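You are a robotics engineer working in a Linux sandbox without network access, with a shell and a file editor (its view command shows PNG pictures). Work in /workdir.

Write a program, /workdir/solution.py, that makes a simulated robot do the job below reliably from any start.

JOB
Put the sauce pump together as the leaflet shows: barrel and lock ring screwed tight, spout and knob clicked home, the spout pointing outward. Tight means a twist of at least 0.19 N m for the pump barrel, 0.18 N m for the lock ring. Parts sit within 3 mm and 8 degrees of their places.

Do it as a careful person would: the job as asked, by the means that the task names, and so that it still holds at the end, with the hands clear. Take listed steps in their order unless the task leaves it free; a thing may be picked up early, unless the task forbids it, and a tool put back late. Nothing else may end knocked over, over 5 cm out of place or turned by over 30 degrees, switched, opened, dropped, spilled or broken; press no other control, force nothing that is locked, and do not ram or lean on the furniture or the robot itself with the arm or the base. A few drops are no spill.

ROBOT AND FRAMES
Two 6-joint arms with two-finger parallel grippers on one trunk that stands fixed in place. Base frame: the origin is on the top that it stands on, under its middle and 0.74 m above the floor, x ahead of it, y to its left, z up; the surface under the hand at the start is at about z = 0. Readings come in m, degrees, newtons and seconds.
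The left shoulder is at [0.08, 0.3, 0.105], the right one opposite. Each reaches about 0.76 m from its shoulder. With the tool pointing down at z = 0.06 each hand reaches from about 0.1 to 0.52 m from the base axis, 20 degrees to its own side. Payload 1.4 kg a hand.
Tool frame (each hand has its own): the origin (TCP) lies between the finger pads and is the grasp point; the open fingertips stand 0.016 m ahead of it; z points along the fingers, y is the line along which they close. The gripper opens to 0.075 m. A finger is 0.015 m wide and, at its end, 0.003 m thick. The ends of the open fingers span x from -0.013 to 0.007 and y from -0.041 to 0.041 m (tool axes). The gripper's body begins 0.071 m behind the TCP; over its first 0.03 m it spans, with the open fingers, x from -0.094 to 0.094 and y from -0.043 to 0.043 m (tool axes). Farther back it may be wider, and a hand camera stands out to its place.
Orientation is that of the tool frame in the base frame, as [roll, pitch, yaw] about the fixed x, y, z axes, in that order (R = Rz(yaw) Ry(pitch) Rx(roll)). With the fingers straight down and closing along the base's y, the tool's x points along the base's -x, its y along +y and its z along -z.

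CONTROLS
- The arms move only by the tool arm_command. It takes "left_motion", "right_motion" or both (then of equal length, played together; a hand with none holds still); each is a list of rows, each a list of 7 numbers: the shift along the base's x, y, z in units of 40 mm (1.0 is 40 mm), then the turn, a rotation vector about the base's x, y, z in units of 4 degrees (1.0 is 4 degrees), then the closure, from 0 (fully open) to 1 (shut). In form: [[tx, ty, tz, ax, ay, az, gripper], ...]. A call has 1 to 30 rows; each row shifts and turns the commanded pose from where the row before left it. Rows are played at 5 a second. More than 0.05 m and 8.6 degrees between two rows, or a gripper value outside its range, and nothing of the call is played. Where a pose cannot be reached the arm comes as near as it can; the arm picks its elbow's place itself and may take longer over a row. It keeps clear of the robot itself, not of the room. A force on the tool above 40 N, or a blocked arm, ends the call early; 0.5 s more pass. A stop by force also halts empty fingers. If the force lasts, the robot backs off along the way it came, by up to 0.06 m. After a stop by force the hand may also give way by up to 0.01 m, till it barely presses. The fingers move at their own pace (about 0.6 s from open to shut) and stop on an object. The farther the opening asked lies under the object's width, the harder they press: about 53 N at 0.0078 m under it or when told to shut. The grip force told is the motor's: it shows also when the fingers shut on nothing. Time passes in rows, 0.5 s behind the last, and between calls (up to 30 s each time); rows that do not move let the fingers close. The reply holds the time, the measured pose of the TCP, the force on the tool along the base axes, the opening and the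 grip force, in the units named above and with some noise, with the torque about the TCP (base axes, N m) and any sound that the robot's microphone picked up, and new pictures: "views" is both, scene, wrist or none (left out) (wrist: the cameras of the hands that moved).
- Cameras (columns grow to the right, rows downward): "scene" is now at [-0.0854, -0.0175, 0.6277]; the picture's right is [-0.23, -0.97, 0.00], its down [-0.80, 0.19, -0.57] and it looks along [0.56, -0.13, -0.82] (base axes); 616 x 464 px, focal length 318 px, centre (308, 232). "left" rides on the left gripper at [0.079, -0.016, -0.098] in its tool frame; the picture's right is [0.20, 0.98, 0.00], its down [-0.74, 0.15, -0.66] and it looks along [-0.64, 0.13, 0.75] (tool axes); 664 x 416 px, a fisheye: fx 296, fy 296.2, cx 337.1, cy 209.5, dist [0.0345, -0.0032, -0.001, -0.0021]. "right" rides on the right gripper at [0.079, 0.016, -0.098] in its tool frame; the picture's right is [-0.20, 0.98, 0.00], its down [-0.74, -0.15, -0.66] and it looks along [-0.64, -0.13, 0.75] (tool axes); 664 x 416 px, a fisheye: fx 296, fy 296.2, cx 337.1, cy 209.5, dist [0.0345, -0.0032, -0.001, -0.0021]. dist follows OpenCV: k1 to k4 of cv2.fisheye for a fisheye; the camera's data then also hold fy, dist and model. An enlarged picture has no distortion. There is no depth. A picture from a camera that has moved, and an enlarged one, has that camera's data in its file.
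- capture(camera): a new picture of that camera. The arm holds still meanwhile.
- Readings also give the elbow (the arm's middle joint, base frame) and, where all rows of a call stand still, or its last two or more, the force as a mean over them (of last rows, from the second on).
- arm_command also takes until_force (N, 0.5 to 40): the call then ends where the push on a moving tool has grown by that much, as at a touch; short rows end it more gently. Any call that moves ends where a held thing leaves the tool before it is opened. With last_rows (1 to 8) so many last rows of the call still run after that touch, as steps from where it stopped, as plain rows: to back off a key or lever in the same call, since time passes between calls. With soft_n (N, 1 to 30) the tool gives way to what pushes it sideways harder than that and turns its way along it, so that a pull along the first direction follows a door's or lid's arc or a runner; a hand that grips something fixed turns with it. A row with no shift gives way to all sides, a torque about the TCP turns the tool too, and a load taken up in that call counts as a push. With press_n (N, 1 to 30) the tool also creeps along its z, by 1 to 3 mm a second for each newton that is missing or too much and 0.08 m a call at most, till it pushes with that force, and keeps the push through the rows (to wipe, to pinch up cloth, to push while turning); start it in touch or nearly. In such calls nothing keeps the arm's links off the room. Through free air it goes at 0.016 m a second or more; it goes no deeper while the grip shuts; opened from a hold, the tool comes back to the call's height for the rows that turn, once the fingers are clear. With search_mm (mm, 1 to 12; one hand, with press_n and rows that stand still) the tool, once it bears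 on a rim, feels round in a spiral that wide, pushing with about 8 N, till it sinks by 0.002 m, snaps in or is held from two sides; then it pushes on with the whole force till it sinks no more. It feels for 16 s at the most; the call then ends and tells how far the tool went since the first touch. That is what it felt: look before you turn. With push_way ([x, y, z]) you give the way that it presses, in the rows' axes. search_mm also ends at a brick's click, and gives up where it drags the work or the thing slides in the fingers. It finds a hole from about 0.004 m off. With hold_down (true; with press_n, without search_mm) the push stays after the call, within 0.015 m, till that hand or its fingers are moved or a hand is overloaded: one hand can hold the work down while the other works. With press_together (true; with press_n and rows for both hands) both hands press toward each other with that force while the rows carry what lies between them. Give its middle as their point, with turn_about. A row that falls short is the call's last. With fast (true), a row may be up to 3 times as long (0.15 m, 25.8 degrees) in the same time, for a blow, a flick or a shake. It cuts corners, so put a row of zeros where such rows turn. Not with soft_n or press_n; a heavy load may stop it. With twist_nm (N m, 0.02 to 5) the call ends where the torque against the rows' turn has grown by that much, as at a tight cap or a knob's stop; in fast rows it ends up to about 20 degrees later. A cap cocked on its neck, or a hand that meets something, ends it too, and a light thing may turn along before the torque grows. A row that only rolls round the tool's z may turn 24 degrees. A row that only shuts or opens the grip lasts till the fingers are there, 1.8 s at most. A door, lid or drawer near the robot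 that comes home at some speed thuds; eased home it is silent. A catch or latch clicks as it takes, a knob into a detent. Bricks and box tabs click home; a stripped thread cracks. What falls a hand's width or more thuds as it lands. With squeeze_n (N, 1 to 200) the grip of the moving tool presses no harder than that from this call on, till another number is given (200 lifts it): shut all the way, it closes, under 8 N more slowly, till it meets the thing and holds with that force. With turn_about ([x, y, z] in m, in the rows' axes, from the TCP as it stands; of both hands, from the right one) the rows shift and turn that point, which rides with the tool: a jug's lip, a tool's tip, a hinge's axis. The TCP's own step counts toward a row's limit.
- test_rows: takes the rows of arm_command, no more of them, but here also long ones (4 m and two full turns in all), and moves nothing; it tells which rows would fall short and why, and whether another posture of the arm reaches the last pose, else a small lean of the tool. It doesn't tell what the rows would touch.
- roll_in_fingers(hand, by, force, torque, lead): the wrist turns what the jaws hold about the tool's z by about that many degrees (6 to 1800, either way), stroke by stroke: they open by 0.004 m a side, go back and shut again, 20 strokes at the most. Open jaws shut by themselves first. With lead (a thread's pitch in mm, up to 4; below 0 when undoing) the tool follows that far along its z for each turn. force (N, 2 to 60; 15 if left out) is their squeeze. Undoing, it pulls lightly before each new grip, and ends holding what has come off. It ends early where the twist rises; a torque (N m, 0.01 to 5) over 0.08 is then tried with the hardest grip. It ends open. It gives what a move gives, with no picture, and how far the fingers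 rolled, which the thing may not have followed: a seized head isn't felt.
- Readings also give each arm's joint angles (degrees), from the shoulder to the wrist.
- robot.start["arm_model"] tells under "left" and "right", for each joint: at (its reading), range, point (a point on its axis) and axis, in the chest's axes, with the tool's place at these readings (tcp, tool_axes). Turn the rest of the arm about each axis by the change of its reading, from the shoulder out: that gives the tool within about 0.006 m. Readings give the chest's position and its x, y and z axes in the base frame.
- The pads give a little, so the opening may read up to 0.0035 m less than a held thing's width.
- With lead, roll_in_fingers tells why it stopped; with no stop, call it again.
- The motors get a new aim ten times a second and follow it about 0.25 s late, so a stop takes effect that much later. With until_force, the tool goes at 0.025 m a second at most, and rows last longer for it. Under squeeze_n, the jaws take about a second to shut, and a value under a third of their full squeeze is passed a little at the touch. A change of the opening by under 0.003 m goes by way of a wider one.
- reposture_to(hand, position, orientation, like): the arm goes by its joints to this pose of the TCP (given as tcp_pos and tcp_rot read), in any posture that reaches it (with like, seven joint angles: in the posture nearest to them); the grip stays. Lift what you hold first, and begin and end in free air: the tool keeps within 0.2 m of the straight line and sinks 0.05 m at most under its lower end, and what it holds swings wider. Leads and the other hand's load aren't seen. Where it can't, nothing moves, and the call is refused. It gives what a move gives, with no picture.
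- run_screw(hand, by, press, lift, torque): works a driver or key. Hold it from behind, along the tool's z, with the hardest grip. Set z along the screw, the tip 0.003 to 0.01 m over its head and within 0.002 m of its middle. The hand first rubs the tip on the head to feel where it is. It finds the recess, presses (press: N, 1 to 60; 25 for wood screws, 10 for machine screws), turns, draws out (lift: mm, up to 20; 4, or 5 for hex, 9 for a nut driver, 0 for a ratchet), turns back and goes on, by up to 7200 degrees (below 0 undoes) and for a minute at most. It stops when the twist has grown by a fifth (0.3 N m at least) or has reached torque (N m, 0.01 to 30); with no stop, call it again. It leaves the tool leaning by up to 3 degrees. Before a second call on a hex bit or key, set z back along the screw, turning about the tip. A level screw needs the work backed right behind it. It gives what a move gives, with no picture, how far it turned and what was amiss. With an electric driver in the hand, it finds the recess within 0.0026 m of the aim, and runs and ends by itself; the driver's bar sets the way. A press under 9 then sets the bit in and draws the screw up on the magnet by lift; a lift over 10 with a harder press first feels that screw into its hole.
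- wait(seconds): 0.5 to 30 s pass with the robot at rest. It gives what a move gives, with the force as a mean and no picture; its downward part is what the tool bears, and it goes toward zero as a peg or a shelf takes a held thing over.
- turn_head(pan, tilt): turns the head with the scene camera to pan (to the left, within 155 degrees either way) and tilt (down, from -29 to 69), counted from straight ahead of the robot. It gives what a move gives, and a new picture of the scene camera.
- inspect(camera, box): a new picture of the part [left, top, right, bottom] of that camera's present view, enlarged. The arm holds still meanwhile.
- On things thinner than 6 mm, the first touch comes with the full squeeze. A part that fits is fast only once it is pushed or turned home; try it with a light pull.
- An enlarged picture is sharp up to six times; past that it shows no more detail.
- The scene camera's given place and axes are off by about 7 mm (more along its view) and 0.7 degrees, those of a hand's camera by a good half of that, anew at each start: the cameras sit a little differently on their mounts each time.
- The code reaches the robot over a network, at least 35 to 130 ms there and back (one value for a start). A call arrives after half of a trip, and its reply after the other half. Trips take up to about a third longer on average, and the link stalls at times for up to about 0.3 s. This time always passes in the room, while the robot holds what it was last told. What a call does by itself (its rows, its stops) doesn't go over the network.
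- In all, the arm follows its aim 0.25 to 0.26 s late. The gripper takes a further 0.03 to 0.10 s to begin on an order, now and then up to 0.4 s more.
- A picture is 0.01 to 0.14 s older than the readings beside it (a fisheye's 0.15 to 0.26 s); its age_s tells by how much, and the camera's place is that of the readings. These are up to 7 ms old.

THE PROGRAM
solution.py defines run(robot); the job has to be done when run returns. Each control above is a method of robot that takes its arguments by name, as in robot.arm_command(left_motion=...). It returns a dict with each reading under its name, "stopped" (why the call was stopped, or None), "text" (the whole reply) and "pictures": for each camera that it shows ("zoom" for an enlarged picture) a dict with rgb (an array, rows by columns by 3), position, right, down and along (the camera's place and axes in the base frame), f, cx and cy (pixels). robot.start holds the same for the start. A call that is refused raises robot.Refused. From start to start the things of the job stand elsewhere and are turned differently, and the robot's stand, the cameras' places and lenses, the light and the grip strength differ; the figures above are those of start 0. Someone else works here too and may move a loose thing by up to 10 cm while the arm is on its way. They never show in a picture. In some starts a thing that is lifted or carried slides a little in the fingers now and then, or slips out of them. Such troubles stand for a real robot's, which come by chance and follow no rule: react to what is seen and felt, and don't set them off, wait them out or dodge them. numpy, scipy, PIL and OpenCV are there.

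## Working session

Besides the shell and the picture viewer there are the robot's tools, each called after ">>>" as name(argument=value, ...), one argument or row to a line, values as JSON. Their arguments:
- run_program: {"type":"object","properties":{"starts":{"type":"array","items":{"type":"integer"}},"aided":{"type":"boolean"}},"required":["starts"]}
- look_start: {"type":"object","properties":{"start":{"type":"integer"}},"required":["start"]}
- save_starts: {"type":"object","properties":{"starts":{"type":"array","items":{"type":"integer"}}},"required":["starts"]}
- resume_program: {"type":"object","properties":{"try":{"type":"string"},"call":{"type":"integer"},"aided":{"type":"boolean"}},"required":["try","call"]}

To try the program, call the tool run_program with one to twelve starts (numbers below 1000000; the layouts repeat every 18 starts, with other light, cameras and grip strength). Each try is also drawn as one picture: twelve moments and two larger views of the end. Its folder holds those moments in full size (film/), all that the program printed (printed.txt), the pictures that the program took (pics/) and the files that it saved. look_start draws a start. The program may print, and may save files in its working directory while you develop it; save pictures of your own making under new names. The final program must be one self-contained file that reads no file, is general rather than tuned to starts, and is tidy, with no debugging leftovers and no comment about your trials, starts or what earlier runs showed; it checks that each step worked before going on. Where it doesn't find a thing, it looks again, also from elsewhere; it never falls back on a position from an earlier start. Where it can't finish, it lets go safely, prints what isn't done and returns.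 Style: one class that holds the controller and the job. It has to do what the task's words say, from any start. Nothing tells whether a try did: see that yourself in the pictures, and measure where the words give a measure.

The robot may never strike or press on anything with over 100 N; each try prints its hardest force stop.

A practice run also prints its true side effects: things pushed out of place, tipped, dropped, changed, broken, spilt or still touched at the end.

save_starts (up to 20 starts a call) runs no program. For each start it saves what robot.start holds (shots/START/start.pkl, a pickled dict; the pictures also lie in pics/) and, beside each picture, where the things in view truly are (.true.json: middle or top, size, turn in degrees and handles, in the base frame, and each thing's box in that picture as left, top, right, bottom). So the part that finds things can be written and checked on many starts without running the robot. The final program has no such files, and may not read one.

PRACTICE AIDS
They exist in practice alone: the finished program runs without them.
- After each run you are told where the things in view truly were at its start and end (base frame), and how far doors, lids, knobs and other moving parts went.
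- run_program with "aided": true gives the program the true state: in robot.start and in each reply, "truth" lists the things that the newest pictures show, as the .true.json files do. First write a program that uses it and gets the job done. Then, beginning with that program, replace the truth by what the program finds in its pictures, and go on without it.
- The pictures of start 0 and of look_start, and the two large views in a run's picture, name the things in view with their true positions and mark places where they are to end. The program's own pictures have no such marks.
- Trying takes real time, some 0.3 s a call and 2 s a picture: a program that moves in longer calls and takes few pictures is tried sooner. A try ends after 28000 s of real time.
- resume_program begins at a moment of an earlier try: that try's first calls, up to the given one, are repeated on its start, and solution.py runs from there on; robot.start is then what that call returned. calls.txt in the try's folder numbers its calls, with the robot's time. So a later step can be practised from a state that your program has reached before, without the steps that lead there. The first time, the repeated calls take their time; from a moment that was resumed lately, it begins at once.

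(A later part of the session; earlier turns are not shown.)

```bash
cd /workdir && cat src/20_calibration.py src/35_parts.py
```

```text
# ---------------------------------------------------------------- landmarks and calibration

TAPE_SIZE, TAPE_WIDTH = np.array([0.268, 0.568]), 0.012
PLATE_HOLES = np.array([[x, s * y, 0.0] for s in (1, -1) for y in (0.21, 0.25) for x in (0.04, 0.08)])


def tape_line(frame):
    """Points and tangents on the middle of the tape frame (x, y, yaw, depth, width)."""
    points, tangents = [], []
    for along, count in ((0, 20), (1, 40)):
        for side in (-1, 1):
            p = np.zeros((count, 3))
            p[:, along] = np.linspace(-1, 1, count) * (frame[3 + along] / 2 - 0.015)
            p[:, 1 - along] = side * frame[4 - along] / 2
            points.append(p)
            tangents.append(np.tile(np.eye(3)[along], (count, 1)))
    place = standing(frame[0], frame[1], 0, frame[2])
    return apply(place, np.vstack(points)), np.vstack(tangents) @ place[:3, :3].T


def yellow_map(picture, sigma):
    return blurred(np.clip(yellowness(picture["rgb"]) - 0.15, 0, 0.5), sigma)


def guess_tape(picture):
    """The tape frame, to a centimetre, from a whole scene picture."""
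    yellow = yellow_map(picture, 1.5)
    shifts = np.array(list(product(np.arange(0.2, 0.5, 0.008), np.arange(-0.3, 0.3, 0.008), [0.0])))
    best = []
    for yaw in np.arange(-12, 13, 2) * DEG:
        points = tape_line([0, 0, yaw, *TAPE_SIZE])[0][::2]
        score = np.nansum(sample(yellow, project(picture, shifts[:, None] + points)), 1)
        best.append((score.max(), *shifts[score.argmax(), :2], yaw))
    return np.array([*max(best)[1:], *TAPE_SIZE])


def see_tape(picture, camera, frame, reach):
    """Indices into tape_line where the tape is plainly seen, and the rays to its middle there."""
    points, tangents = tape_line(frame)
    across, step = np.cross(tangents, UP), 0.4 * MM
    offsets = np.arange(-TAPE_WIDTH / 2 - reach, TAPE_WIDTH / 2 + reach, step)
    strips = sample(picture["rgb"], project(picture, points[:, None] + offsets[:, None] * across[:, None], camera))
    found, middles = [], []
    for i in np.nonzero(np.isfinite(strips).all((1, 2)))[0]:
        yellow, grey = yellowness(strips[i]), strips[i].mean(-1)
        low, high = np.percentile(yellow, (15, 85))
        level = (low + high) / 2
        flanks = np.nonzero(np.diff(yellow > level))[0]
        if high - low < 0.4 or grey.min() < 0.55 * np.median(grey) or len(flanks) != 2 or yellow[0] > level:
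            continue
        edges = offsets[flanks] + step * (level - yellow[flanks]) / (yellow[flanks + 1] - yellow[flanks])
        if abs(edges[1] - edges[0] - TAPE_WIDTH) < 3 * MM:
            found.append(i)
            middles.append(points[i] + edges.mean() * across[i])
    return np.array(found, int), unit(apply(inverse(camera), np.reshape(middles, (-1, 3))))


def see_plate_holes(tiles):
    """Rays to the holes in the arms' base plates, as (index into PLATE_HOLES, ray)."""
    found = []
    for tile in tiles:
        grey = tile["rgb"].mean(-1)
        bright = (grey > 1.45 * cv2.medianBlur(grey.astype(np.uint8), 31)).astype(np.uint8)
        _, _, stats, centres = cv2.connectedComponentsWithStats(bright)
        for (_, _, width, height, area), centre in zip(stats[1:], centres[1:] + 0.5):
            spot = on_plane(tile, centre)
            size = 0.0056 * tile["f"] / ((spot - tile["pose"][:3, 3]) @ tile["pose"][:3, 2])
            round_hole = 0.7 < min(width, height) / size and max(width, height) / size < 1.5 and area > 0.5 * size ** 2
            if round_hole and norm(PLATE_HOLES - spot).min() < 0.04:
                found.append((spot, sight_lines(tile, centre)))
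    matches = []
    for first in (0, 4) if found else ():
        misses = np.array([spot for spot, _ in found])[:, None] - PLATE_HOLES[first:first + 4]
        shift = max(misses.reshape(-1, 3), key=lambda s: (norm(misses - s) < 0.005).any(0).sum() - 60 * norm(s))
        fits = norm(misses - shift) < 0.005
        if fits.any(0).sum() >= 3:
            matches += [(first + hole, found[k][1]) for k, hole in zip(*np.nonzero(fits))]
    return matches


def calibrate_scene(whole, tiles):
    """The true pose of the scene camera and the tape frame, or None if the landmarks are missing."""
    holes = see_plate_holes(tiles)
    if len({hole for hole, _ in holes}) < 5:
        return None
    spots, hole_rays = PLATE_HOLES[[hole for hole, _ in holes]], np.array([ray for _, ray in holes])
    camera, frame = whole["pose"], guess_tape(whole)
    x, seen, rays = np.r_[np.zeros(6), frame], [], []

    def residuals(x, with_holes):
        trial = camera @ nudge(x)
        points, tangents = tape_line(x[6:])
        hole_misses = np.cross(unit(apply(inverse(trial), spots)), hole_rays).ravel()
        return np.r_[1200 * off_line(trial, points[seen], tangents[seen], rays), 2400 * with_holes * hole_misses,
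                     x[:3] / 0.02, x[3:6] / 0.04, (x[9:] - TAPE_SIZE) / 0.002]

    for reach, with_holes in ((0.016, 0), (0.012, 1), (0.008, 1)):
        views = [see_tape(tile, camera @ nudge(x), x[6:], reach) for tile in tiles]
        seen, rays = (np.concatenate(column) for column in zip(*views))
        if len(seen) < 30:
            return None
        x = robust_fit(lambda x: residuals(x, with_holes), x).x
    return camera @ nudge(x), x[6:]


# An arm's errors: its base (6), joint zeros (6), sag under load (6) and the camera's mount (6).
ERROR_SPREAD = np.repeat([0.012, 0.02, 0.04, 0.006, 0.004, 0.01], [3, 3, 6, 6, 3, 3])
Sighting = namedtuple("Sighting", "joints load points tangents rays")


def camera_pose(hand, errors, joints, load):
    """Where the hand camera truly is at these joint readings."""
    tool = link_frames(hand, joints + errors[6:12] + errors[12:18] * load)[-1]
    return nudge(errors[:6]) @ tool @ nominal_mount(hand) @ nudge(errors[18:])


def aim_at_tape(picture, camera, frame, doubt):
    """The camera pose, turned by about doubt at most, from which the tape is seen as in the picture."""
    points, tangents = tape_line(frame)
    pivot = np.array([0.0, 0.0, 0.12])
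    turns = np.array(list(product(np.linspace(-2, 2, 13) * doubt, repeat=3)))
    seen = np.einsum("kji,nj->kni", rotation(turns), apply(inverse(camera), points) - pivot) + pivot
    score = np.nansum(sample(yellow_map(picture, 3), project(picture, seen, np.eye(4))), 1)
    turn = turns[np.argmax(score - 0.5 * (norm(turns) / doubt) ** 2)]
    x = np.r_[pivot - rotation(turn) @ pivot, turn]
    for reach in (0.014, 0.014, 0.008):
        found, rays = see_tape(picture, camera @ nudge(x), frame, reach)
        if len(found) < 12:
            return None
        x = robust_fit(lambda x: np.r_[300 * off_line(camera @ nudge(x), points[found], tangents[found], rays),
                                       x[:3] / 0.02, x[3:] / 0.2], x).x
    return camera @ nudge(x)


def sight_tape(hand, picture, camera, frame):
    found, rays = see_tape(picture, camera, frame, 0.006)
    points, tangents = tape_line(frame)
    return Sighting(picture["joints"], gravity_load(hand, picture["joints"]), points[found], tangents[found], rays)


def fit_arm(hand, sightings, errors):
    """The arm's errors that explain the sightings, and how many pixels are left unexplained."""
    def residuals(x):
        misses = [300 * off_line(camera_pose(hand, x, s.joints, s.load), s.points, s.tangents, s.rays) for s in sightings]
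        return np.concatenate(misses + [0.6 * x / ERROR_SPREAD])

    fit = robust_fit(residuals, errors, 0.5)
    return fit.x, np.median(np.abs(fit.fun))


def calibrate_arm(hand, pictures, frame):
    """The arm's errors from hand pictures of the tape frame, or None if these do not agree."""
    errors, sightings = np.zeros(24), []

    def expected(picture):
        return camera_pose(hand, errors, picture["joints"], gravity_load(hand, picture["joints"]))

    for picture in pictures:
        camera = aim_at_tape(picture, expected(picture), frame, (4 if len(sightings) < 4 else 1.5) * DEG)
        if camera is not None:
            sightings.append(sight_tape(hand, picture, camera, frame))
            errors = fit_arm(hand, sightings, errors)[0] if len(sightings) in (4, 8) else errors
    if len(sightings) < 6:
        return None
    errors = fit_arm(hand, sightings, errors)[0]
    sightings = [sight_tape(hand, picture, expected(picture), frame) for picture in pictures]
    errors, left = fit_arm(hand, sightings, errors)
    return errors if left < 0.5 and sum(len(s.rays) > 15 for s in sightings) >= 6 else None


# The outline of a fingertip as the hand camera sees it, in mm from the middle of its inner face.
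FINGER_OUTLINE = np.array([(-32.2, 0.9, -17.2), (-16.3, 0.3, 2.8), (-4.2, -0.1, 14), (6, -0.1, 14), (6, 2.8, 14),
                           (6, 7.6, -12.7), (6, 13.7, -27.2)]) * MM


def calibrate_mount(hand, errors, pictures):
    """The hand camera's pose in the frame of the fingers, from pictures taken with the jaws open."""
    steady = np.percentile([picture["rgb"] for picture in pictures], 85, axis=0).astype(np.float32)
    picture = dict(pictures[0], rgb=steady, pose=nominal_mount(hand) @ nudge(errors[18:]))
    along = np.linspace(0.15, 0.85, 8)[:, None, None]
    points = (FINGER_OUTLINE[:-1] + along * np.diff(FINGER_OUTLINE, axis=0)).reshape(-1, 3) + (0, FULL_OPENING / 2, 0)
    tangents = np.tile(unit(np.diff(FINGER_OUTLINE, axis=0)), (len(along), 1))
    points, tangents = (np.vstack([v, v * (1, -1, 1)]) for v in (points, tangents))
    field = blurred(edge_field(np.minimum(steady, np.median(steady) * 0.7), 1.2), 1)
    shifts = np.array(list(product(np.arange(-4, 5), np.arange(-4, 5), np.arange(-16, 17)))) * MM
    scores = agreement(field, project(picture, points - shifts[:, None]), edge_normals(picture, points, tangents)[1])
    camera, shift = picture["pose"], shifts[scores.mean(1).argmax()]
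    for reach in (1.2 * MM, 0.8 * MM):
        rays, weights = nearest_edges(dict(picture, pose=shifted(camera, shift)), points, tangents, reach)
        shift = robust_fit(lambda s: 300 * weights * off_line(shifted(camera, s), points, tangents, rays), shift).x
    return shifted(camera, shift)


# Each part stands on z = 0 with its main axis through the origin. Heights are those of the edges
# that show in pictures, which lie a little under a chamfered top.
COLLAR = Shape("yellow", [block(11.9, 0.3, 9.3, "tbs")], [block(6.4, 0.3, 9.3, "tb")])
SHAPES = {
    "foot": Shape("steel", [block(16, 0, 16.3, "tb", 26, (40, 12)), block(15, 16, 28.4, "ts"), block(12, 16, 43.2, "ts", 58)],
                  [block(10.4, 16, 28.4, "t"), block(9.8, 16, 43.2, "t", 58)]),
    "large ball": Shape("glint", pipe=pipe((0, 9.5, 9.5))),
    "small ball": Shape("glint", pipe=pipe((0, 6.5, 6.5))),
    "barrel": Shape("steel", [block(20, 0, 64, "bs"), block(25, 64, 67.5, "t"), block(18.5, 67, 99.1, "ts")],
                    [block(15.4, 0, 99.1, "t")]),
    "spring": Shape("wire", [block(14, 0, 35, "tbs")], wire=coil(13.25, 0.7, 35, 7.4)),
    "plunger": Shape("white", [block(14.8, 0.5, 12.4, "tb"), block(6, 12, 97.5, "ts")]),
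    "gasket": Shape("red", [block(26, 0, 6.8, "tbs")], [block(19, 0, 6.8, "tb")]),
    "lid": Shape("black", [block(12, 0, 3, "tb", 25, (58, 28)), block(25, 3, 13.3, "t")],
                 [block(19, 0, 13.3, "tb"), block(9.9, 0, 3, "tb", 58)]),
    "ring": Shape("white", [block(24, 0.5, 18.3, "tbs")], [block(6.4, 0, 18.3, "t")]),
    "collar": COLLAR,
    "second collar": COLLAR,
    "knob": Shape("red", [block(16.6, 0, 5, "b"), block(16.9, 5, 16.3, "s"), block(14.3, 16, 21.7, "t")]),
    "stand": Shape("green", [block(14.1, 5, 32.8, "ts"), block(6, 0, 5.8, "tb", -62, (79, 24))], [block(10.6, 5, 32.8, "t")]),
    "spout": Shape("steel", [block(9, 0, 105, "bs")], pipe=pipe((0, 105, 9), (2.5, 114, 9), (13.8, 119.5, 9), (32.6, 119.4, 8.5),
                                                                (45.4, 116.8, 7.2), (52.3, 111.1, 6.7), (54.8, 102, 6.2))),
}
POST = Shape("black", [block(54, 0, 25), block(36, 25, 110), block(26, 110, 560)])
ARM_BASE = Shape("black", [block(5, 0, 6, half=(32, 96)), block(50, 0, 140)])
FIXTURES = [(POST, np.eye(4))] + [(ARM_BASE, standing(*shoulder(hand)[:2])) for hand in SIDE]
```

```bash
cd /workdir && cat src/30_shapes.py src/40_vision.py
```

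```text
# ---------------------------------------------------------------- shapes

Block = namedtuple("Block", "radius low high x half edges")
Shape = namedtuple("Shape", "colour blocks bores pipe wire", defaults=((), (), None, None))


def block(radius, low, high, edges="", x=0, half=(0, 0)):
    """An upright cylinder, or a plate with round corners, in mm. Its edges that show in pictures
    are named by letters: t for top, b for bottom, s for sides."""
    return Block(radius * MM, low * MM, high * MM, x * MM, np.array(half) * MM, edges)


def pipe(*knots):
    """A bent rod in the x-z plane through knots (x, z, radius) in mm, as a chain of balls."""
    knots = np.array(knots) * MM
    run = np.r_[0, np.cumsum(norm(np.diff(knots[:, :2], axis=0)))]
    x, z, radius = (np.interp(np.linspace(0, run[-1], int(run[-1] / 0.003) + 1), run, k) for k in knots.T)
    return np.c_[x, 0 * x, z, radius]


def coil(radius, wire, height, pitch):
    """A spring with closed ends, in mm, as a chain of balls."""
    turns = np.arange(-0.9, (height - 2 * wire) / pitch + 0.9, 1 / 32)
    return MM * np.c_[radius * np.cos(2 * np.pi * turns), radius * np.sin(2 * np.pi * turns),
                      np.clip(wire + pitch * turns, wire, height - wire), np.full(len(turns), wire)]


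def block_distance(b, points):
    out_x, out_y = np.abs(points[..., 0] - b.x) - b.half[0], np.abs(points[..., 1]) - b.half[1]
    side = np.hypot(np.maximum(out_x, 0), np.maximum(out_y, 0)) - b.radius
    end = np.maximum(b.low - points[..., 2], points[..., 2] - b.high)
    return np.hypot(np.maximum(side, 0), np.maximum(end, 0)) + np.minimum(np.maximum(side, end), 0)


def distance(shape, points):
    """How far points, given in the shape's frame, lie outside it; below 0 inside."""
    d = np.full(points.shape[:-1], 1.0)
    for b in shape.blocks:
        d = np.minimum(d, block_distance(b, points))
    for b in shape.bores:
        d = np.maximum(d, -block_distance(b._replace(low=b.low - MM, high=b.high + MM), points))
    if shape.pipe is not None:
        squares = (points ** 2).sum(-1)[..., None] - 2 * points @ shape.pipe[:, :3].T + (shape.pipe[:, :3] ** 2).sum(1)
        d = np.minimum(d, (np.sqrt(np.abs(squares)) - shape.pipe[:, 3]).min(-1))
    return d


def rim(b, z, spacing):
    """Points and tangents round a block at height z."""
    count = 4 * max(5, int(np.pi * b.radius / 2 / spacing)) if not b.half.any() else 4 * max(1, int(b.radius / spacing))
    angles = (np.arange(count) + 0.5) * 2 * np.pi / count
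    out = np.c_[np.cos(angles), np.sin(angles)]
    points, normals = [np.sign(out) * b.half + b.radius * out], [out]
    for axis, side in product((0, 1), (-1, 1)):
        run = np.arange(spacing / 2 - b.half[1 - axis], b.half[1 - axis], spacing)[:, None]
        normals.append(np.tile(side * np.eye(2)[axis], (len(run), 1)))
        points.append(normals[-1] * (b.half + b.radius) + run * np.eye(2)[1 - axis])
    points, normals = np.vstack(points) + (b.x, 0), np.vstack(normals)
    return np.c_[points, np.full(len(points), z)], np.c_[-normals[:, 1], normals[:, 0], np.zeros(len(points))]


def flanks(b, eye, spacing):
    """The upright lines along which a block's side turns away from the eye."""
    heights = np.arange(b.low + spacing / 2, b.high, spacing)
    for corner, side in product(product((-1, 1), repeat=2), (-1, 1)):
        centre = b.half * corner + (b.x, 0)
        to_eye = eye[:2] - centre
        angle = np.arctan2(to_eye[1], to_eye[0]) + side * np.arccos(b.radius / max(norm(to_eye), b.radius))
        out = np.array([np.cos(angle), np.sin(angle)])
        if (out * corner > 0).all():
            yield np.c_[np.tile(centre + b.radius * out, (len(heights), 1)), heights], np.tile(UP, (len(heights), 1))


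def pipe_outline(chain, eye):
    centres, radii = chain[:, :3], chain[:, 3:]
    if len(chain) == 1:
        view = unit(eye - centres[0])
        across = unit(np.cross(view, (0.3, 1, 0)))
        out = rotation(np.linspace(0, 2 * np.pi, 40, endpoint=False)[:, None] * view) @ across
        return [(centres + radii * out, np.cross(view, out))]
    along = unit(np.gradient(centres, axis=0))
    return [(centres + side * radii * unit(np.cross(along, eye - centres)), along) for side in (-1, 1)]


def sight_steps(points, eye):
    return points[:, None] + unit(eye - points)[:, None] * np.r_[1:30:1.5, 30:150:3][:, None] * MM


def outline(shape, eye, spacing=0.0025):
    """Points and tangents of the shape's edges that are seen from eye, all in the shape's frame."""
    if shape.wire is not None:
        return tuple(np.vstack(column) for column in zip(*pipe_outline(shape.wire, eye)))
    lines = [] if shape.pipe is None else pipe_outline(shape.pipe, eye)
    for b in (*shape.blocks, *shape.bores):
        lines += [rim(b, z, spacing) for letter, z in (("t", b.high), ("b", b.low)) if letter in b.edges]
        lines += flanks(b, eye, spacing) if "s" in b.edges else []
    points, tangents = (np.vstack(column) for column in zip(*lines))
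    seen = (distance(shape, sight_steps(points, eye)).min(1) > -0.2 * MM) & (np.abs(distance(shape, points)) < 0.5 * MM)
    return points[seen], tangents[seen]


def surface(shape, spacing=0.006):
    """Points all over the shape."""
    points = []
    for b in shape.blocks:
        points += [rim(b, z, spacing)[0] for z in np.linspace(b.low, b.high, int((b.high - b.low) / spacing) + 2)]
        for inset in np.arange(spacing, b.radius + b.half[1], spacing):
            inner = b._replace(radius=max(b.radius - inset, 0), half=b.half - max(inset - b.radius, 0))
            points.append(rim(inner, b.high, 1.5 * spacing)[0])
    if shape.pipe is not None:
        ways = unit(np.array([way for way in product((-1, 0, 1), repeat=3) if any(way)], float))
        points.append((shape.pipe[::2, None, :3] + shape.pipe[::2, None, 3:] * ways).reshape(-1, 3))
    points = np.vstack(points)
    points = points[distance(shape, points) < 0.5 * MM]
    return points[np.unique(np.round(points / (0.6 * spacing)), axis=0, return_index=True)[1]]


def extent(shape):
    """The radius round the origin within which the shape lies."""
    reaches = [np.hypot(abs(b.x) + norm(b.half) + b.radius, b.high) for b in shape.blocks]
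    return max(reaches + ([] if shape.pipe is None else list(norm(shape.pipe[:, :3]) + shape.pipe[:, 3])))


def distance_to(solids, points):
    """How far points lie from the nearest of the solids, each a (shape, pose); at least 0.02 if far."""
    d = np.full(points.shape[:-1], 0.02)
    for shape, T in solids:
        near = norm(points - T[:3, 3]) < extent(shape) + 0.02
        if near.any():
            d[near] = np.minimum(d[near], distance(shape, apply(inverse(T), points[near])))
    return d


def rod_distance(points, a, b, radius):
    along = np.clip((points - a) @ (b - a) / ((b - a) @ (b - a)), 0, 1)
    return norm(points - a - along[..., None] * (b - a)) - radius


def outside(*gaps):
    """The distance from a box-like solid, given the gaps to it along its three axes."""
    return np.sqrt(sum(np.maximum(gap, 0) ** 2 for gap in gaps)) + np.minimum(np.maximum.reduce(gaps), 0)


FINGER_TIP = 0.014


def finger_distance(points, opening):
    """How far points in the tool frame lie from the fingers, which are flat blades that widen upward."""
    x, y, z = points[..., 0] / MM, (np.abs(points[..., 1]) - opening / 2) / MM, points[..., 2] / MM
    rear, thick = np.interp(z, (-58, -45, -17, 14), (-92, -62, -33, -4.5)), np.interp(z, (-58, -27, -13, 14), (37, 14, 7.6, 3))
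    return MM * outside(np.maximum(x - 6.5, 0.7 * (rear - x)), np.maximum(-y, 0.95 * (y - thick)),
                        np.maximum(z - FINGER_TIP / MM, -70 - z))


def body_distance(hand, points):
    """How far points in the tool frame lie from the gripper's rail, motor and camera."""
    rail = outside(*np.moveaxis(np.abs(points - (-0.043, 0, -0.08)) - (0.051, 0.05, 0.02), -1, 0))
    motor = rod_distance(points, np.array([-0.044, 0, -0.1]), WRIST, 0.036)
    camera = np.array([0.084, -0.016 * SIDE[hand], -0.104])
    return np.minimum.reduce([rail, motor, norm(points - camera) - 0.026,
                              rod_distance(points, camera, np.array([0.0, 0.0, -0.125]), 0.016)])


# ---------------------------------------------------------------- finding shapes in pictures

def edge_field(rgb, sigma):
    """For each pixel, the doubled direction of its edge as a vector whose length tends to 1."""
    smooth = blurred(rgb, sigma)
    level = (smooth.mean(-1, keepdims=True) + 30) / 130
    gx, gy = (cv2.Sobel(smooth, -1, k, 1 - k, scale=1 / 8) / level for k in (1, 0))
    xx, xy, yy = (gx * gx).mean(-1), (gx * gy).mean(-1), (gy * gy).mean(-1)
    return np.dstack([xx - yy, 2 * xy]) / (xx + yy + (1.8 / sigma) ** 2)[..., None]


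def edge_normals(picture, points, tangents):
    pixels = project(picture, points)
    along = unit(project(picture, points + 1e-4 * tangents) - pixels)
    return pixels, np.stack([-along[..., 1], along[..., 0]], -1)


def agreement(field, pixels, normals):
    """From -1 to 1: how well the picture's edges run across these normals at these pixels."""
    doubled = np.stack([normals[..., 0] ** 2 - normals[..., 1] ** 2, 2 * normals[..., 0] * normals[..., 1]], -1)
    return np.nan_to_num((sample(field, pixels) * doubled).sum(-1))


def pixels_per_metre(picture, point):
    return picture["f"] / norm(point - picture["pose"][:3, 3])


def nearest_edges(picture, points, tangents, reach):
    """Rays to the edges next to outline points, and weights from 0 to 1 for how plain these are."""
    pixels, normals = edge_normals(picture, points, tangents)
    span = max(2.0, reach * pixels_per_metre(picture, points.mean(0)))
    step = max(0.5, span / 8)
    offsets = np.arange(-10, 11) * step
    strips = sample(blurred(picture["rgb"], max(0.8, step)), pixels[:, None] + offsets[:, None] * normals[:, None])
    slope = norm(strips[:, 2:] - strips[:, :-2]) / (strips[:, 1:-1].mean(-1) + 30) * 40 / min(step, 1)
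    slope = np.nan_to_num(slope)
    left, middle, right = slope[:, :-2], slope[:, 1:-1], slope[:, 2:]
    plain = np.where((middle > left) & (middle >= right), middle / (middle + 3), 0)
    best = np.arange(len(points)), np.argmax(plain * np.exp(-(offsets[2:-2] / span) ** 2), 1)
    peak = 0.5 * (left - right)[best] / np.minimum((left - 2 * middle + right)[best], -1e-6)
    found = pixels + (offsets[2:-2][best[1]] + step * np.clip(peak, -0.5, 0.5))[:, None] * normals
    return sight_lines(picture, found), plain[best] ** 2


def seen_outline(picture, shape, T, hidden=None, spacing=0.0025):
    """The outline that the picture should show of a shape at T, in the base frame."""
    eye = picture["pose"][:3, 3]
    points, tangents = outline(shape, apply(inverse(T), eye), spacing)
    points, tangents = apply(T, points), tangents @ T[:3, :3].T
    pixels = project(picture, points)
    keep = ((pixels > 3) & (pixels < np.array(picture["rgb"].shape[1::-1]) - 3)).all(1)
    if hidden is not None:
        keep &= hidden(sight_steps(points, eye)).min(1) > 0.3 * MM
    return points[keep], tangents[keep]


def polish(picture, shape, T, pivot, spread, hidden=None, x=np.zeros(6), reaches=(1.2 * MM, 0.7 * MM, 0.5 * MM)):
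    """Moves the shape from T, along and about the axes of pivot, onto the edges nearest to it."""
    def move(x):
        return pivot @ nudge(x) @ inverse(pivot)

    for reach in reaches:
        points, tangents = seen_outline(picture, shape, move(x) @ T, hidden)
        if len(points) < 8:
            break
        rays, weights = nearest_edges(picture, points, tangents, reach)
        depth, back = norm(points - picture["pose"][:3, 3]), inverse(move(x))

        def residuals(x):
            M = move(x) @ back
            misses = off_line(picture["pose"], apply(M, points), tangents @ M[:3, :3].T, rays) * depth
            return np.r_[weights * misses / MM, 0.3 * x / spread]

        x = least_squares(residuals, x, loss="cauchy", f_scale=0.3 * reach / MM, x_scale=spread, max_nfev=8).x
    return x


def fit_score(picture, shape, T, hidden=None):
    """How well the shape's outline at T lies on edges, from -1 to 1; 0 if it is out of sight."""
    points, tangents = seen_outline(picture, shape, T, hidden)
    if len(points) < 12:
        return 0.0
    sigma = max(1.0, 0.2 * MM * pixels_per_metre(picture, T[:3, 3]))
    return agreement(cached_field(picture, sigma, sigma / 2), *edge_normals(picture, points, tangents)).mean()


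def cached_field(picture, sigma, spread):
    key = (round(sigma * 2) / 2, 2 ** (round(2 * np.log2(spread)) / 2))
    fields = picture.setdefault("fields", {})
    if key not in fields:
        fields[key] = blurred(edge_field(picture["rgb"], key[0]), key[1])
    return fields[key]


def locate(picture, shape, T, pivot, spread, hidden=None):
    """The pose of a shape that stands near T, give or take spread along and about the axes of pivot,
    with its fit_score."""
    spread = np.maximum(spread, 1e-6)
    points, tangents = seen_outline(picture, shape, T, hidden)
    if len(points) < 12:
        return T, 0.0
    thin = slice(None, None, len(points) // 120 + 1)
    normals, local = edge_normals(picture, points, tangents)[1][thin], apply(inverse(pivot), points)[thin]
    scale, chance = pixels_per_metre(picture, points.mean(0)), np.random.default_rng(0)
    sway = np.r_[np.ones(3), np.full(3, norm(local).mean())] * spread
    trials = np.zeros((1, 6))
    for blur, jitter in ((1.0 * MM, 1.3), (0.7 * MM, 1.5 * MM / sway), (0.4 * MM, 0.7 * MM / sway), (0.25 * MM, 0.3 * MM / sway)):
        jitter = jitter if len(trials) == 1 else np.minimum(jitter, 0.4)
        trials = np.vstack([trials, trials[chance.integers(len(trials), size=2000)] + chance.normal(size=(2000, 6)) * jitter])
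        moved = np.einsum("kij,nj->kni", rotation(trials[:, 3:] * spread[3:]), local) + (trials[:, :3] * spread[:3])[:, None]
        field = cached_field(picture, max(1.0, 0.2 * MM * scale), max(0.7, blur * scale))
        score = agreement(field, project(picture, moved, inverse(pivot) @ picture["pose"]), normals).mean(1)
        trials = trials[np.argsort(-score * np.exp(-0.01 * (trials ** 2).sum(1)))[:int(80 * blur / MM)]]
    T = pivot @ nudge(polish(picture, shape, T, pivot, spread, hidden, trials[0] * spread)) @ inverse(pivot) @ T
    return T, fit_score(picture, shape, T, hidden)


def colour_masks(picture, spots):
    """Where the picture has each look of the parts, judged against the bench, which most spots show."""
    if "masks" not in picture:
        bench = np.nanmedian(sample(picture["rgb"], project(picture, spots[::7])), 0)
        rgb = (picture["rgb"] / bench).astype(np.float32)
        r, g, b = np.moveaxis(blurred(rgb, 0.8) + 0.05, -1, 0)
        grey, mm = rgb.mean(-1), MM * pixels_per_metre(picture, spots.mean(0))
        masks = {"red": r > 1.7 * np.maximum(g, b), "yellow": (g > 1.9 * b) & (r > g) & (r < 1.7 * g),
                 "green": (g > 1.35 * r) & (g > 1.15 * b), "black": grey < 0.5}
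        steel = ~np.any(list(masks.values()), 0)
        glint = cv2.dilate(grey - blurred(grey, 4 * mm), np.ones((int(5 * mm) + 1,) * 2)) > 0.25
        masks.update(steel=steel, white=steel & (grey > 0.9 * blurred(grey, 25 * mm)) & (grey > 0.85),
                     glint=glint & (blurred(steel.astype(np.float32), 3 * mm) > 0.7),
                     wire=blurred(np.abs(grey - blurred(grey, 1.5 * mm)), 3 * mm) > 0.035)
        picture["masks"] = {colour: mask.astype(np.float32) for colour, mask in masks.items()}
    return picture["masks"]


def colour_probes(shape):
    """Points at which a picture from above shows the shape's colour."""
    if not shape.blocks:
        return shape.pipe[:, :3]
    b = next(b for b in shape.blocks if not b.half.any())
    return rim(b._replace(radius=b.radius - 2.5 * MM), b.high, 0.01)[0]


def round_core(shape):
    """The part of a shape that looks the same however it is turned."""
    blocks, bores = ([b for b in group if not b.half.any() and b.x == 0] for group in (shape.blocks, shape.bores))
    return shape._replace(blocks=blocks, bores=bores, wire=None)


def candidates(picture, shape, spots, solids, count):
    """The likeliest of the spots (x, y, 0) for a standing shape, well apart, best first."""
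    probes = colour_probes(shape)
    mask = colour_masks(picture, spots)[shape.colour]
    colour = np.nan_to_num(sample(mask, project(picture, spots[:, None] + probes))).mean(1)
    spots, colour = spots[colour > 0.3], np.minimum(colour[colour > 0.3] / 0.7, 1)
    if not len(spots):
        return []
    scale = pixels_per_metre(picture, spots.mean(0))
    field, score = cached_field(picture, 1.0, max(0.7, 0.7 * MM * scale)), np.zeros(len(spots))
    cells = np.floor(spots[:, 0] / 0.06) * 100 + np.floor(spots[:, 1] / 0.06)
    for cell in np.unique(cells):
        inside = cells == cell
        middle = spots[inside].mean(0)
        points, tangents = outline(round_core(shape), picture["pose"][:3, 3] - middle, 0.005)
        normals = edge_normals(picture, points + middle, tangents)[1]
        score[inside] = agreement(field, project(picture, spots[inside, None] + points), normals).mean(1)
    score, best, body = score * colour, [], surface(round_core(shape), 0.012)
    while len(best) < count and score.max() > 0.1:
        spot = spots[score.argmax()]
        score[norm(spots - spot) < 0.008] = 0
        open_to_view = distance_to(solids, sight_steps(spot + probes, picture["pose"][:3, 3])).min(1) > 0
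        if open_to_view.mean() > 0.5 and distance_to(solids, spot + body).min() > -3 * MM:
            best.append(spot)
    return best


def best_heading(picture, shape, spot):
    """The standing pose at this spot whose turn fits the picture best."""
    field = cached_field(picture, 1.0, max(0.7, 1.2 * MM * pixels_per_metre(picture, spot)))
    points, tangents = outline(shape, UP, 0.005)
    poses = [standing(*spot, yaw) for yaw in np.arange(0, 360, 2) * DEG]
    return max(poses, key=lambda T: agreement(field, *edge_normals(picture, apply(T, points), tangents @ T[:3, :3].T)).mean())


def mosaic(whole, tiles, f=1200.0):
    """Enlarged pictures of one camera joined into one, all as bright as its whole picture."""
    picture = {"pose": whole["pose"], "f": f, "cx": 0.96 * f, "cy": 0.52 * f}
    size = (int(1.92 * f), int(1.06 * f))
    total, weight = np.zeros((*size[::-1], 3), np.float32), np.full((*size[::-1], 1), 1e-6, np.float32)
    for tile in tiles:
        height, width = tile["rgb"].shape[:2]
        grid = np.array(list(product(range(10, width, 20), range(10, height, 20))), float)
        same = (grid - (tile["cx"], tile["cy"])) * whole["f"] / tile["f"] + (whole["cx"], whole["cy"])
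        gain = np.nanmedian((sample(whole["rgb"], same) + 1) / (sample(tile["rgb"], grid) + 1), 0).astype(np.float32)
        k = f / tile["f"]
        onto = np.array([[k, 0, picture["cx"] - 0.5 - k * (tile["cx"] - 0.5)], [0, k, picture["cy"] - 0.5 - k * (tile["cy"] - 0.5)]])
        inner = np.pad(np.ones((height - 2, width - 2), np.uint8), 1)
        fade = cv2.warpAffine(cv2.distanceTransform(inner, cv2.DIST_L1, 3), onto, size)[..., None]
        total += fade * gain * cv2.warpAffine(tile["rgb"], onto, size, borderMode=cv2.BORDER_REPLICATE)
        weight += fade
    return dict(picture, rgb=total / weight)


def standing_spread(shape, shift, turn):
    """The doubt in the pose of a shape that stands flat on the bench."""
    round_shape = shape.wire is None and all(b.x == 0 for b in shape.blocks) and (shape.pipe is None or len(shape.pipe) == 1)
    return np.array([shift, shift, 1e-6, 1e-6, 1e-6, 1e-6 if round_shape else turn])


def find_standing(picture, shape, spots, solids):
    """The best pose for a shape that stands at one of the spots among solids, and its fit_score."""
    found, spread = [(None, 0.0)], standing_spread(shape, 2 * MM, 3 * DEG)
    for spot in candidates(picture, shape, spots, solids, 5):
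        T = best_heading(picture, shape, spot) if spread[5] > 1e-5 else standing(*spot)
        found.append(locate(picture, shape, T, T, spread, lambda points: distance_to(solids, points)))
    return max(found, key=lambda f: f[1])


def leaflet_walls(picture, frame):
    """Points on the leaflets that stand behind the tape frame and lean back."""
    inside = tape_line(frame * (1, 1, 1, 0.7, 0.7))[0]
    bench = np.median(sample(picture["rgb"], project(picture, inside)), 0)
    paper = ((picture["rgb"] / bench).min(-1) > 1.12).astype(np.uint8)
    paper = cv2.morphologyEx(paper, cv2.MORPH_CLOSE, np.ones((int(0.02 * picture["f"]) * 2 + 1,) * 2))
    filled = np.zeros_like(paper)
    for contour in cv2.findContours(paper, cv2.RETR_EXTERNAL, cv2.CHAIN_APPROX_SIMPLE)[0]:
        cv2.drawContours(filled, [contour], 0, 1, -1)
    filled = cv2.morphologyEx(filled, cv2.MORPH_OPEN, np.ones((int(0.04 * picture["f"]) * 2 + 1,) * 2))
    xs, ys = frame[0] + frame[3] / 2 + np.arange(0, 0.12, 0.002), np.arange(-0.9, 0.9, 0.015)
    covered = sample(filled.astype(np.float32), project(picture, np.array([[(x, y, 0) for x in xs] for y in ys]))) > 0.5
    edge = np.where(covered.any(1), xs[covered.argmax(1)], np.inf)
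    edge = np.minimum.reduce([edge, np.roll(edge, 1), np.roll(edge, -1)])
    return np.array([(x + 0.2 * z, y, z) for x, y in zip(edge, ys) if x < 1 for z in np.arange(0, 0.28, 0.015)]).reshape(-1, 3)


def bench_spots(frame):
    """Places on the bench where a part may stand: not in the next kit's frame, which is to the right."""
    spots = np.array(list(product(np.arange(-0.05, frame[0] + 0.2, 0.002), np.arange(-0.6, 0.6, 0.002), [0.0])))
    return spots[(spots[:, 1] > frame[1] - 0.38) | (spots[:, 0] < frame[0] - 0.125)]
```

```bash
cd /workdir && cat dev/harness.py dev/t_find.py dev/t_dims.py dev/t_scene.py dev/t_arm.py tools.py; ls start0/pics runs/007_start1 | head -30
```

```text
"""dev only: logs calls (without pixels) so that runs can be studied offline"""
import os, pickle, json, glob, numpy as np
class Logged:
    def __init__(s,robot,first=0):
        s._r=robot;s.start=robot.start;s.Refused=robot.Refused;s.log=[];s.n=first;s.tag='';s.extra={}
    def __getattr__(s,name):
        f=getattr(s._r,name)
        def g(**k):
            s.n+=1
            r=f(**k)
            e={a:b for a,b in r.items() if a!='pictures'}
            e['pictures']={c:{a:b for a,b in p.items() if a!='rgb'} for c,p in r.get('pictures',{}).items()}
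            s.log.append(dict(n=s.n,name=name,args=k,tag=s.tag,reply=e))
            return r
        return g
    def save(s):
        pickle.dump(dict(log=s.log,extra=s.extra,start={a:b for a,b in s.start.items() if a!='pictures'}),open('log.pkl','wb'))
def rundir(run,start='*'): return glob.glob(f'/workdir/runs/{run:03d}_start{start}')[0]
def load(run,start='*'):
    L=pickle.load(open(rundir(run,start)+'/log.pkl','rb'));L['dir']=rundir(run,start);state=L['start']
    for e in L['log']:
        if 'clock' in e['reply']: state=e['reply']
        e['state']=state
    fs=sorted((f for f in glob.glob(L['dir']+'/pics/*.png') if not os.path.basename(f).startswith('000_')),key=lambda f:int(os.path.basename(f).split('_')[0]))
    es=[e for e in L['log'] if e['reply']['pictures']]
    if len(fs)!=len(es): print('picture count differs',len(fs),len(es))
    for e,f in zip(es[::-1],fs[::-1]): e['file']=f
    return L
def picture(L,e):
    from PIL import Image
    (c,p),=e['reply']['pictures'].items();p=dict(p)
    p['rgb']=np.array(Image.open(e['file']).convert('RGB')).astype(np.float32)
    return p
def pictures(L,prefix=''):
    return [(e,picture(L,e)) for e in L['log'] if e['reply']['pictures'] and e['tag'].startswith(prefix)]
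import sys;sys.path[:0]=['/workdir','/workdir/dev']
from t_dims import *
OFF.update(foot=-.026,stand=-.0285);TRUE['second collar']='portion collar'
def scene(s):
    L=LL[s];whole=pictures(L,'scene')[0][1];whole['pose']=S[s][0];tiles=[p for e,p in pictures(L,'tile')]
    return whole,mosaic(whole,tiles)
def truths(s,name):
    return [standing(*t['centre'][:2],0,t['yaw']*DEG)@standing(OFF.get(name,0),0) for t in [e for e in LL[s]['log'] if e['tag']=='scene'][0]['reply']['truth'] if t['name']==TRUE[name]]
ORDER=['lid','stand','spout','barrel','foot','plunger','gasket','knob','ring','collar','second collar','spring','large ball','small ball']
if __name__=='__main__':
  for s in map(int,sys.argv[1:]):
    t0=time.time();w,p=scene(s);fr=S[s][1];solids=list(FIXTURES);out=[];W={}
    walls=leaflet_walls(w,fr)
    spots=np.array(list(product(np.arange(-.04,fr[0]+.19,.002),np.arange(fr[1]-.375,.58,.002),[0])))
    for name in ORDER:
        sh=SHAPES[name];tr=truths(s,name)
        if name=='spout':
            T=W['stand']@pose(rot_y(2*DEG),(0,0,.004));T,sc=locate(p,sh,T,T,np.array([.7e-3,.7e-3,3e-4,.01,.01,.1]),lambda q:distance_to(solids,q))
        else: T,sc=find_standing(p,sh,spots,solids)
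        if T is None: out.append(name[:7]+':none');continue
        e=min([norm((T-U)[:2,3]) for U in tr]+[9]);solids.append((sh,T));W[name]=T
        out.append(f"{name[:7]}:{sc:.2f}"+('' if e<.0012 else f'({e*1e3:.1f})' if e<.01 or 0 else f" ??{T[:2,3].round(3)}" if not tr or 'ball' in name and 0 else ' WRONG'))
    print(s,' '.join(out),round(time.time()-t0),flush=True)
    im=p['rgb'].clip(0,255).astype(np.uint8)
    for u in np.vstack([project(p,walls)]+[project(p,seen_outline(p,SHAPES[n],T)[0]) for n,T in W.items()]): cv2.circle(im,(int(u[0]),int(u[1])),2,(0,255,255),-1)
    cv2.imwrite(f'/workdir/tmp/m{s}.png',im[...,::-1])
    pickle.dump((W,walls,fr),open(f'/workdir/tmp/world{s}.pkl','wb'))
import sys;sys.path[:0]=['/workdir','/workdir/dev']
from t_arm import *
from tools import montage
TRUE={'foot':'valve foot','large ball':'large ball','small ball':'small ball','barrel':'pump barrel','spring':'return spring','plunger':'plunger','gasket':'lid gasket','lid':'pump lid','ring':'lock ring','collar':'portion collar','knob':'plunger knob','stand':'spout tube','spout':'spout tube'}
OFF={'foot':-0.030,'lid':-0.025,'stand':-0.026,'spout':-0.026}
LL={s:load(7,s) for s in range(1,13)}
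def data(name,starts=range(1,13)):
    for s in starts:
        L=LL[s];trs=[t for t in [e for e in L['log'] if e['tag']=='scene'][0]['reply']['truth'] if t['name']==TRUE[name]]
        es=[e for e in L['log'] if e['tag']=='S '+TRUE[name] and e['reply']['pictures']]
        for tr,e in zip(trs,es):
            p=picture(L,e);p['pose']=S[s][0]
            yield s,p,standing(*tr['centre'][:2],0,tr['yaw']*DEG)@standing(OFF.get(name,0),0),tr
def draw(p,shape,T,size=450,mark=True):
    P,_=outline(shape,apply(inverse(T),p['pose'][:3,3]));u=project(p,apply(T,P));c=(u.max(0)+u.min(0))/2;k=np.ptp(u,axis=0).max()*0.62
    a=size/2/k;M=np.array([[a,0,size/2-(c[0]-.5)*a-.5],[0,a,size/2-(c[1]-.5)*a-.5]])
    im=cv2.warpAffine(p['rgb'],M,(size,size),flags=cv2.INTER_CUBIC).clip(0,255).astype(np.uint8)
    if mark:
      for v in (u-c)*a+size/2-.5: cv2.circle(im,tuple(int(x*16) for x in v),14,(0,255,255),-1,cv2.LINE_AA,4)
    return im
if __name__=='__main__':
    ims=[]
    for name in SHAPES:
        if name=='small ball':continue
        s,p,T,tr=next(data(name,[4,5]));ims.append(draw(p,SHAPES[name],T))
        if name=='stand':print(tr)
    montage(ims,'/workdir/tmp/a.png',4,1)
import sys;sys.path[:0]=['/workdir','/workdir/dev']
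from pump import *; from harness import *
import time
np.set_printoptions(precision=3,suppress=True,linewidth=200)
def nom(p): p['pose']=pose(np.array([p['right'],p['down'],p['along']]).T,p['position']);return p
if __name__=='__main__':
  out={}
  for s in range(1,13):
    L=load(7,s);whole=nom(pictures(L,'scene')[0][1]);tiles=[nom(p) for e,p in pictures(L,'tile')]
    t=time.time();H=see_plate_holes(tiles);r=calibrate_scene(whole,tiles)
    if r is None: print(s,'none',len(H));continue
    d=inverse(whole['pose'])@r[0];out[s]=r
    print(s,len(H),len({h for h,_ in H}),d[:3,3]*1e3,rotation_vector(d[:3,:3])/DEG,r[1]*1e3,round(time.time()-t,1))
  pickle.dump(out,open('/workdir/tmp/scene7.pkl','wb'))
import sys;sys.path[:0]=['/workdir','/workdir/dev']
from t_scene import *
S=pickle.load(open('/workdir/tmp/scene7.pkl','rb'))
def read(st,h): return pose(Rotation.from_euler('xyz',st[h+'_tcp_rot'],degrees=True).as_matrix(),st[h+'_tcp_pos'])
def hp(L,h,tag):
    o=[]
    for e,p in pictures(L,tag):
        p['joints']=joint_angles(h,read(e['state'],h));p['width']=e['state'][h+'_width'];p['tag']=e['tag'];o.append(nom(p))
    return o
if __name__=='__main__':
  out={}
  np.set_printoptions(precision=1,suppress=True,linewidth=200)
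  for s in range(1,13):
    L=load(7,s)
    for h in SIDE:
        P=hp(L,h,'cal '+h);t=time.time();x=calibrate_arm(h,P,S[s][1])
        if x is None: print(s,h,'none');continue
        out[s,h]=x
        G=[sight_tape(h,p,camera_pose(h,x,p['joints'],gravity_load(h,p['joints'])),S[s][1]) for p in P]
        print(s,h[0],round(fit_arm(h,G,x)[1],2),min(len(g.rays) for g in G),'base',x[:3]*1e3,x[3:6]/DEG,'off',x[6:12]/DEG,'sag',x[12:18]/DEG*10,'cam',x[18:21]*1e3,x[21:]/DEG,round(time.time()-t,1))
  pickle.dump(out,open('/workdir/tmp/arm7.pkl','wb'))
import sys, numpy as np
from PIL import Image, ImageDraw
def montage(files, out, cols=3, scale=1.0, labels=True):
    ims=[Image.open(f).convert('RGB') if isinstance(f,str) else Image.fromarray(f) for f in files]
    if scale!=1: ims=[i.resize((int(i.width*scale),int(i.height*scale)),Image.LANCZOS) for i in ims]
    w=max(i.width for i in ims);h=max(i.height for i in ims)
    rows=(len(ims)+cols-1)//cols
    M=Image.new('RGB',(w*cols,h*rows))
    for k,i in enumerate(ims):
        if labels and isinstance(files[k],str):
            d=ImageDraw.Draw(i); d.text((3,3),'/'.join(files[k].split('/')[-3:]),fill=(255,255,0))
        M.paste(i,((k%cols)*w,(k//cols)*h))
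    M.save(out)
if __name__=='__main__':
    montage(sys.argv[4:],sys.argv[1],int(sys.argv[2]),float(sys.argv[3]))
def load(run):
    import pickle,glob
    d=glob.glob(f'/workdir/runs/{run:03d}_*')[0]
    return pickle.load(open(d+'/log.pkl','rb'))
def pics(L,prefix=''):
    return [(e['tag'],list(e['reply']['pictures'].values())[0],e['state']) for e in L['log'] if e['reply'].get('pictures') and e['tag'].startswith(prefix)]
runs/007_start1:
calls.txt
film
film.png
log.pkl
pics
printed.txt
solution.py

start0/pics:
000_left.json
000_left.png
000_right.json
000_right.png
000_scene.json
000_scene.png
```

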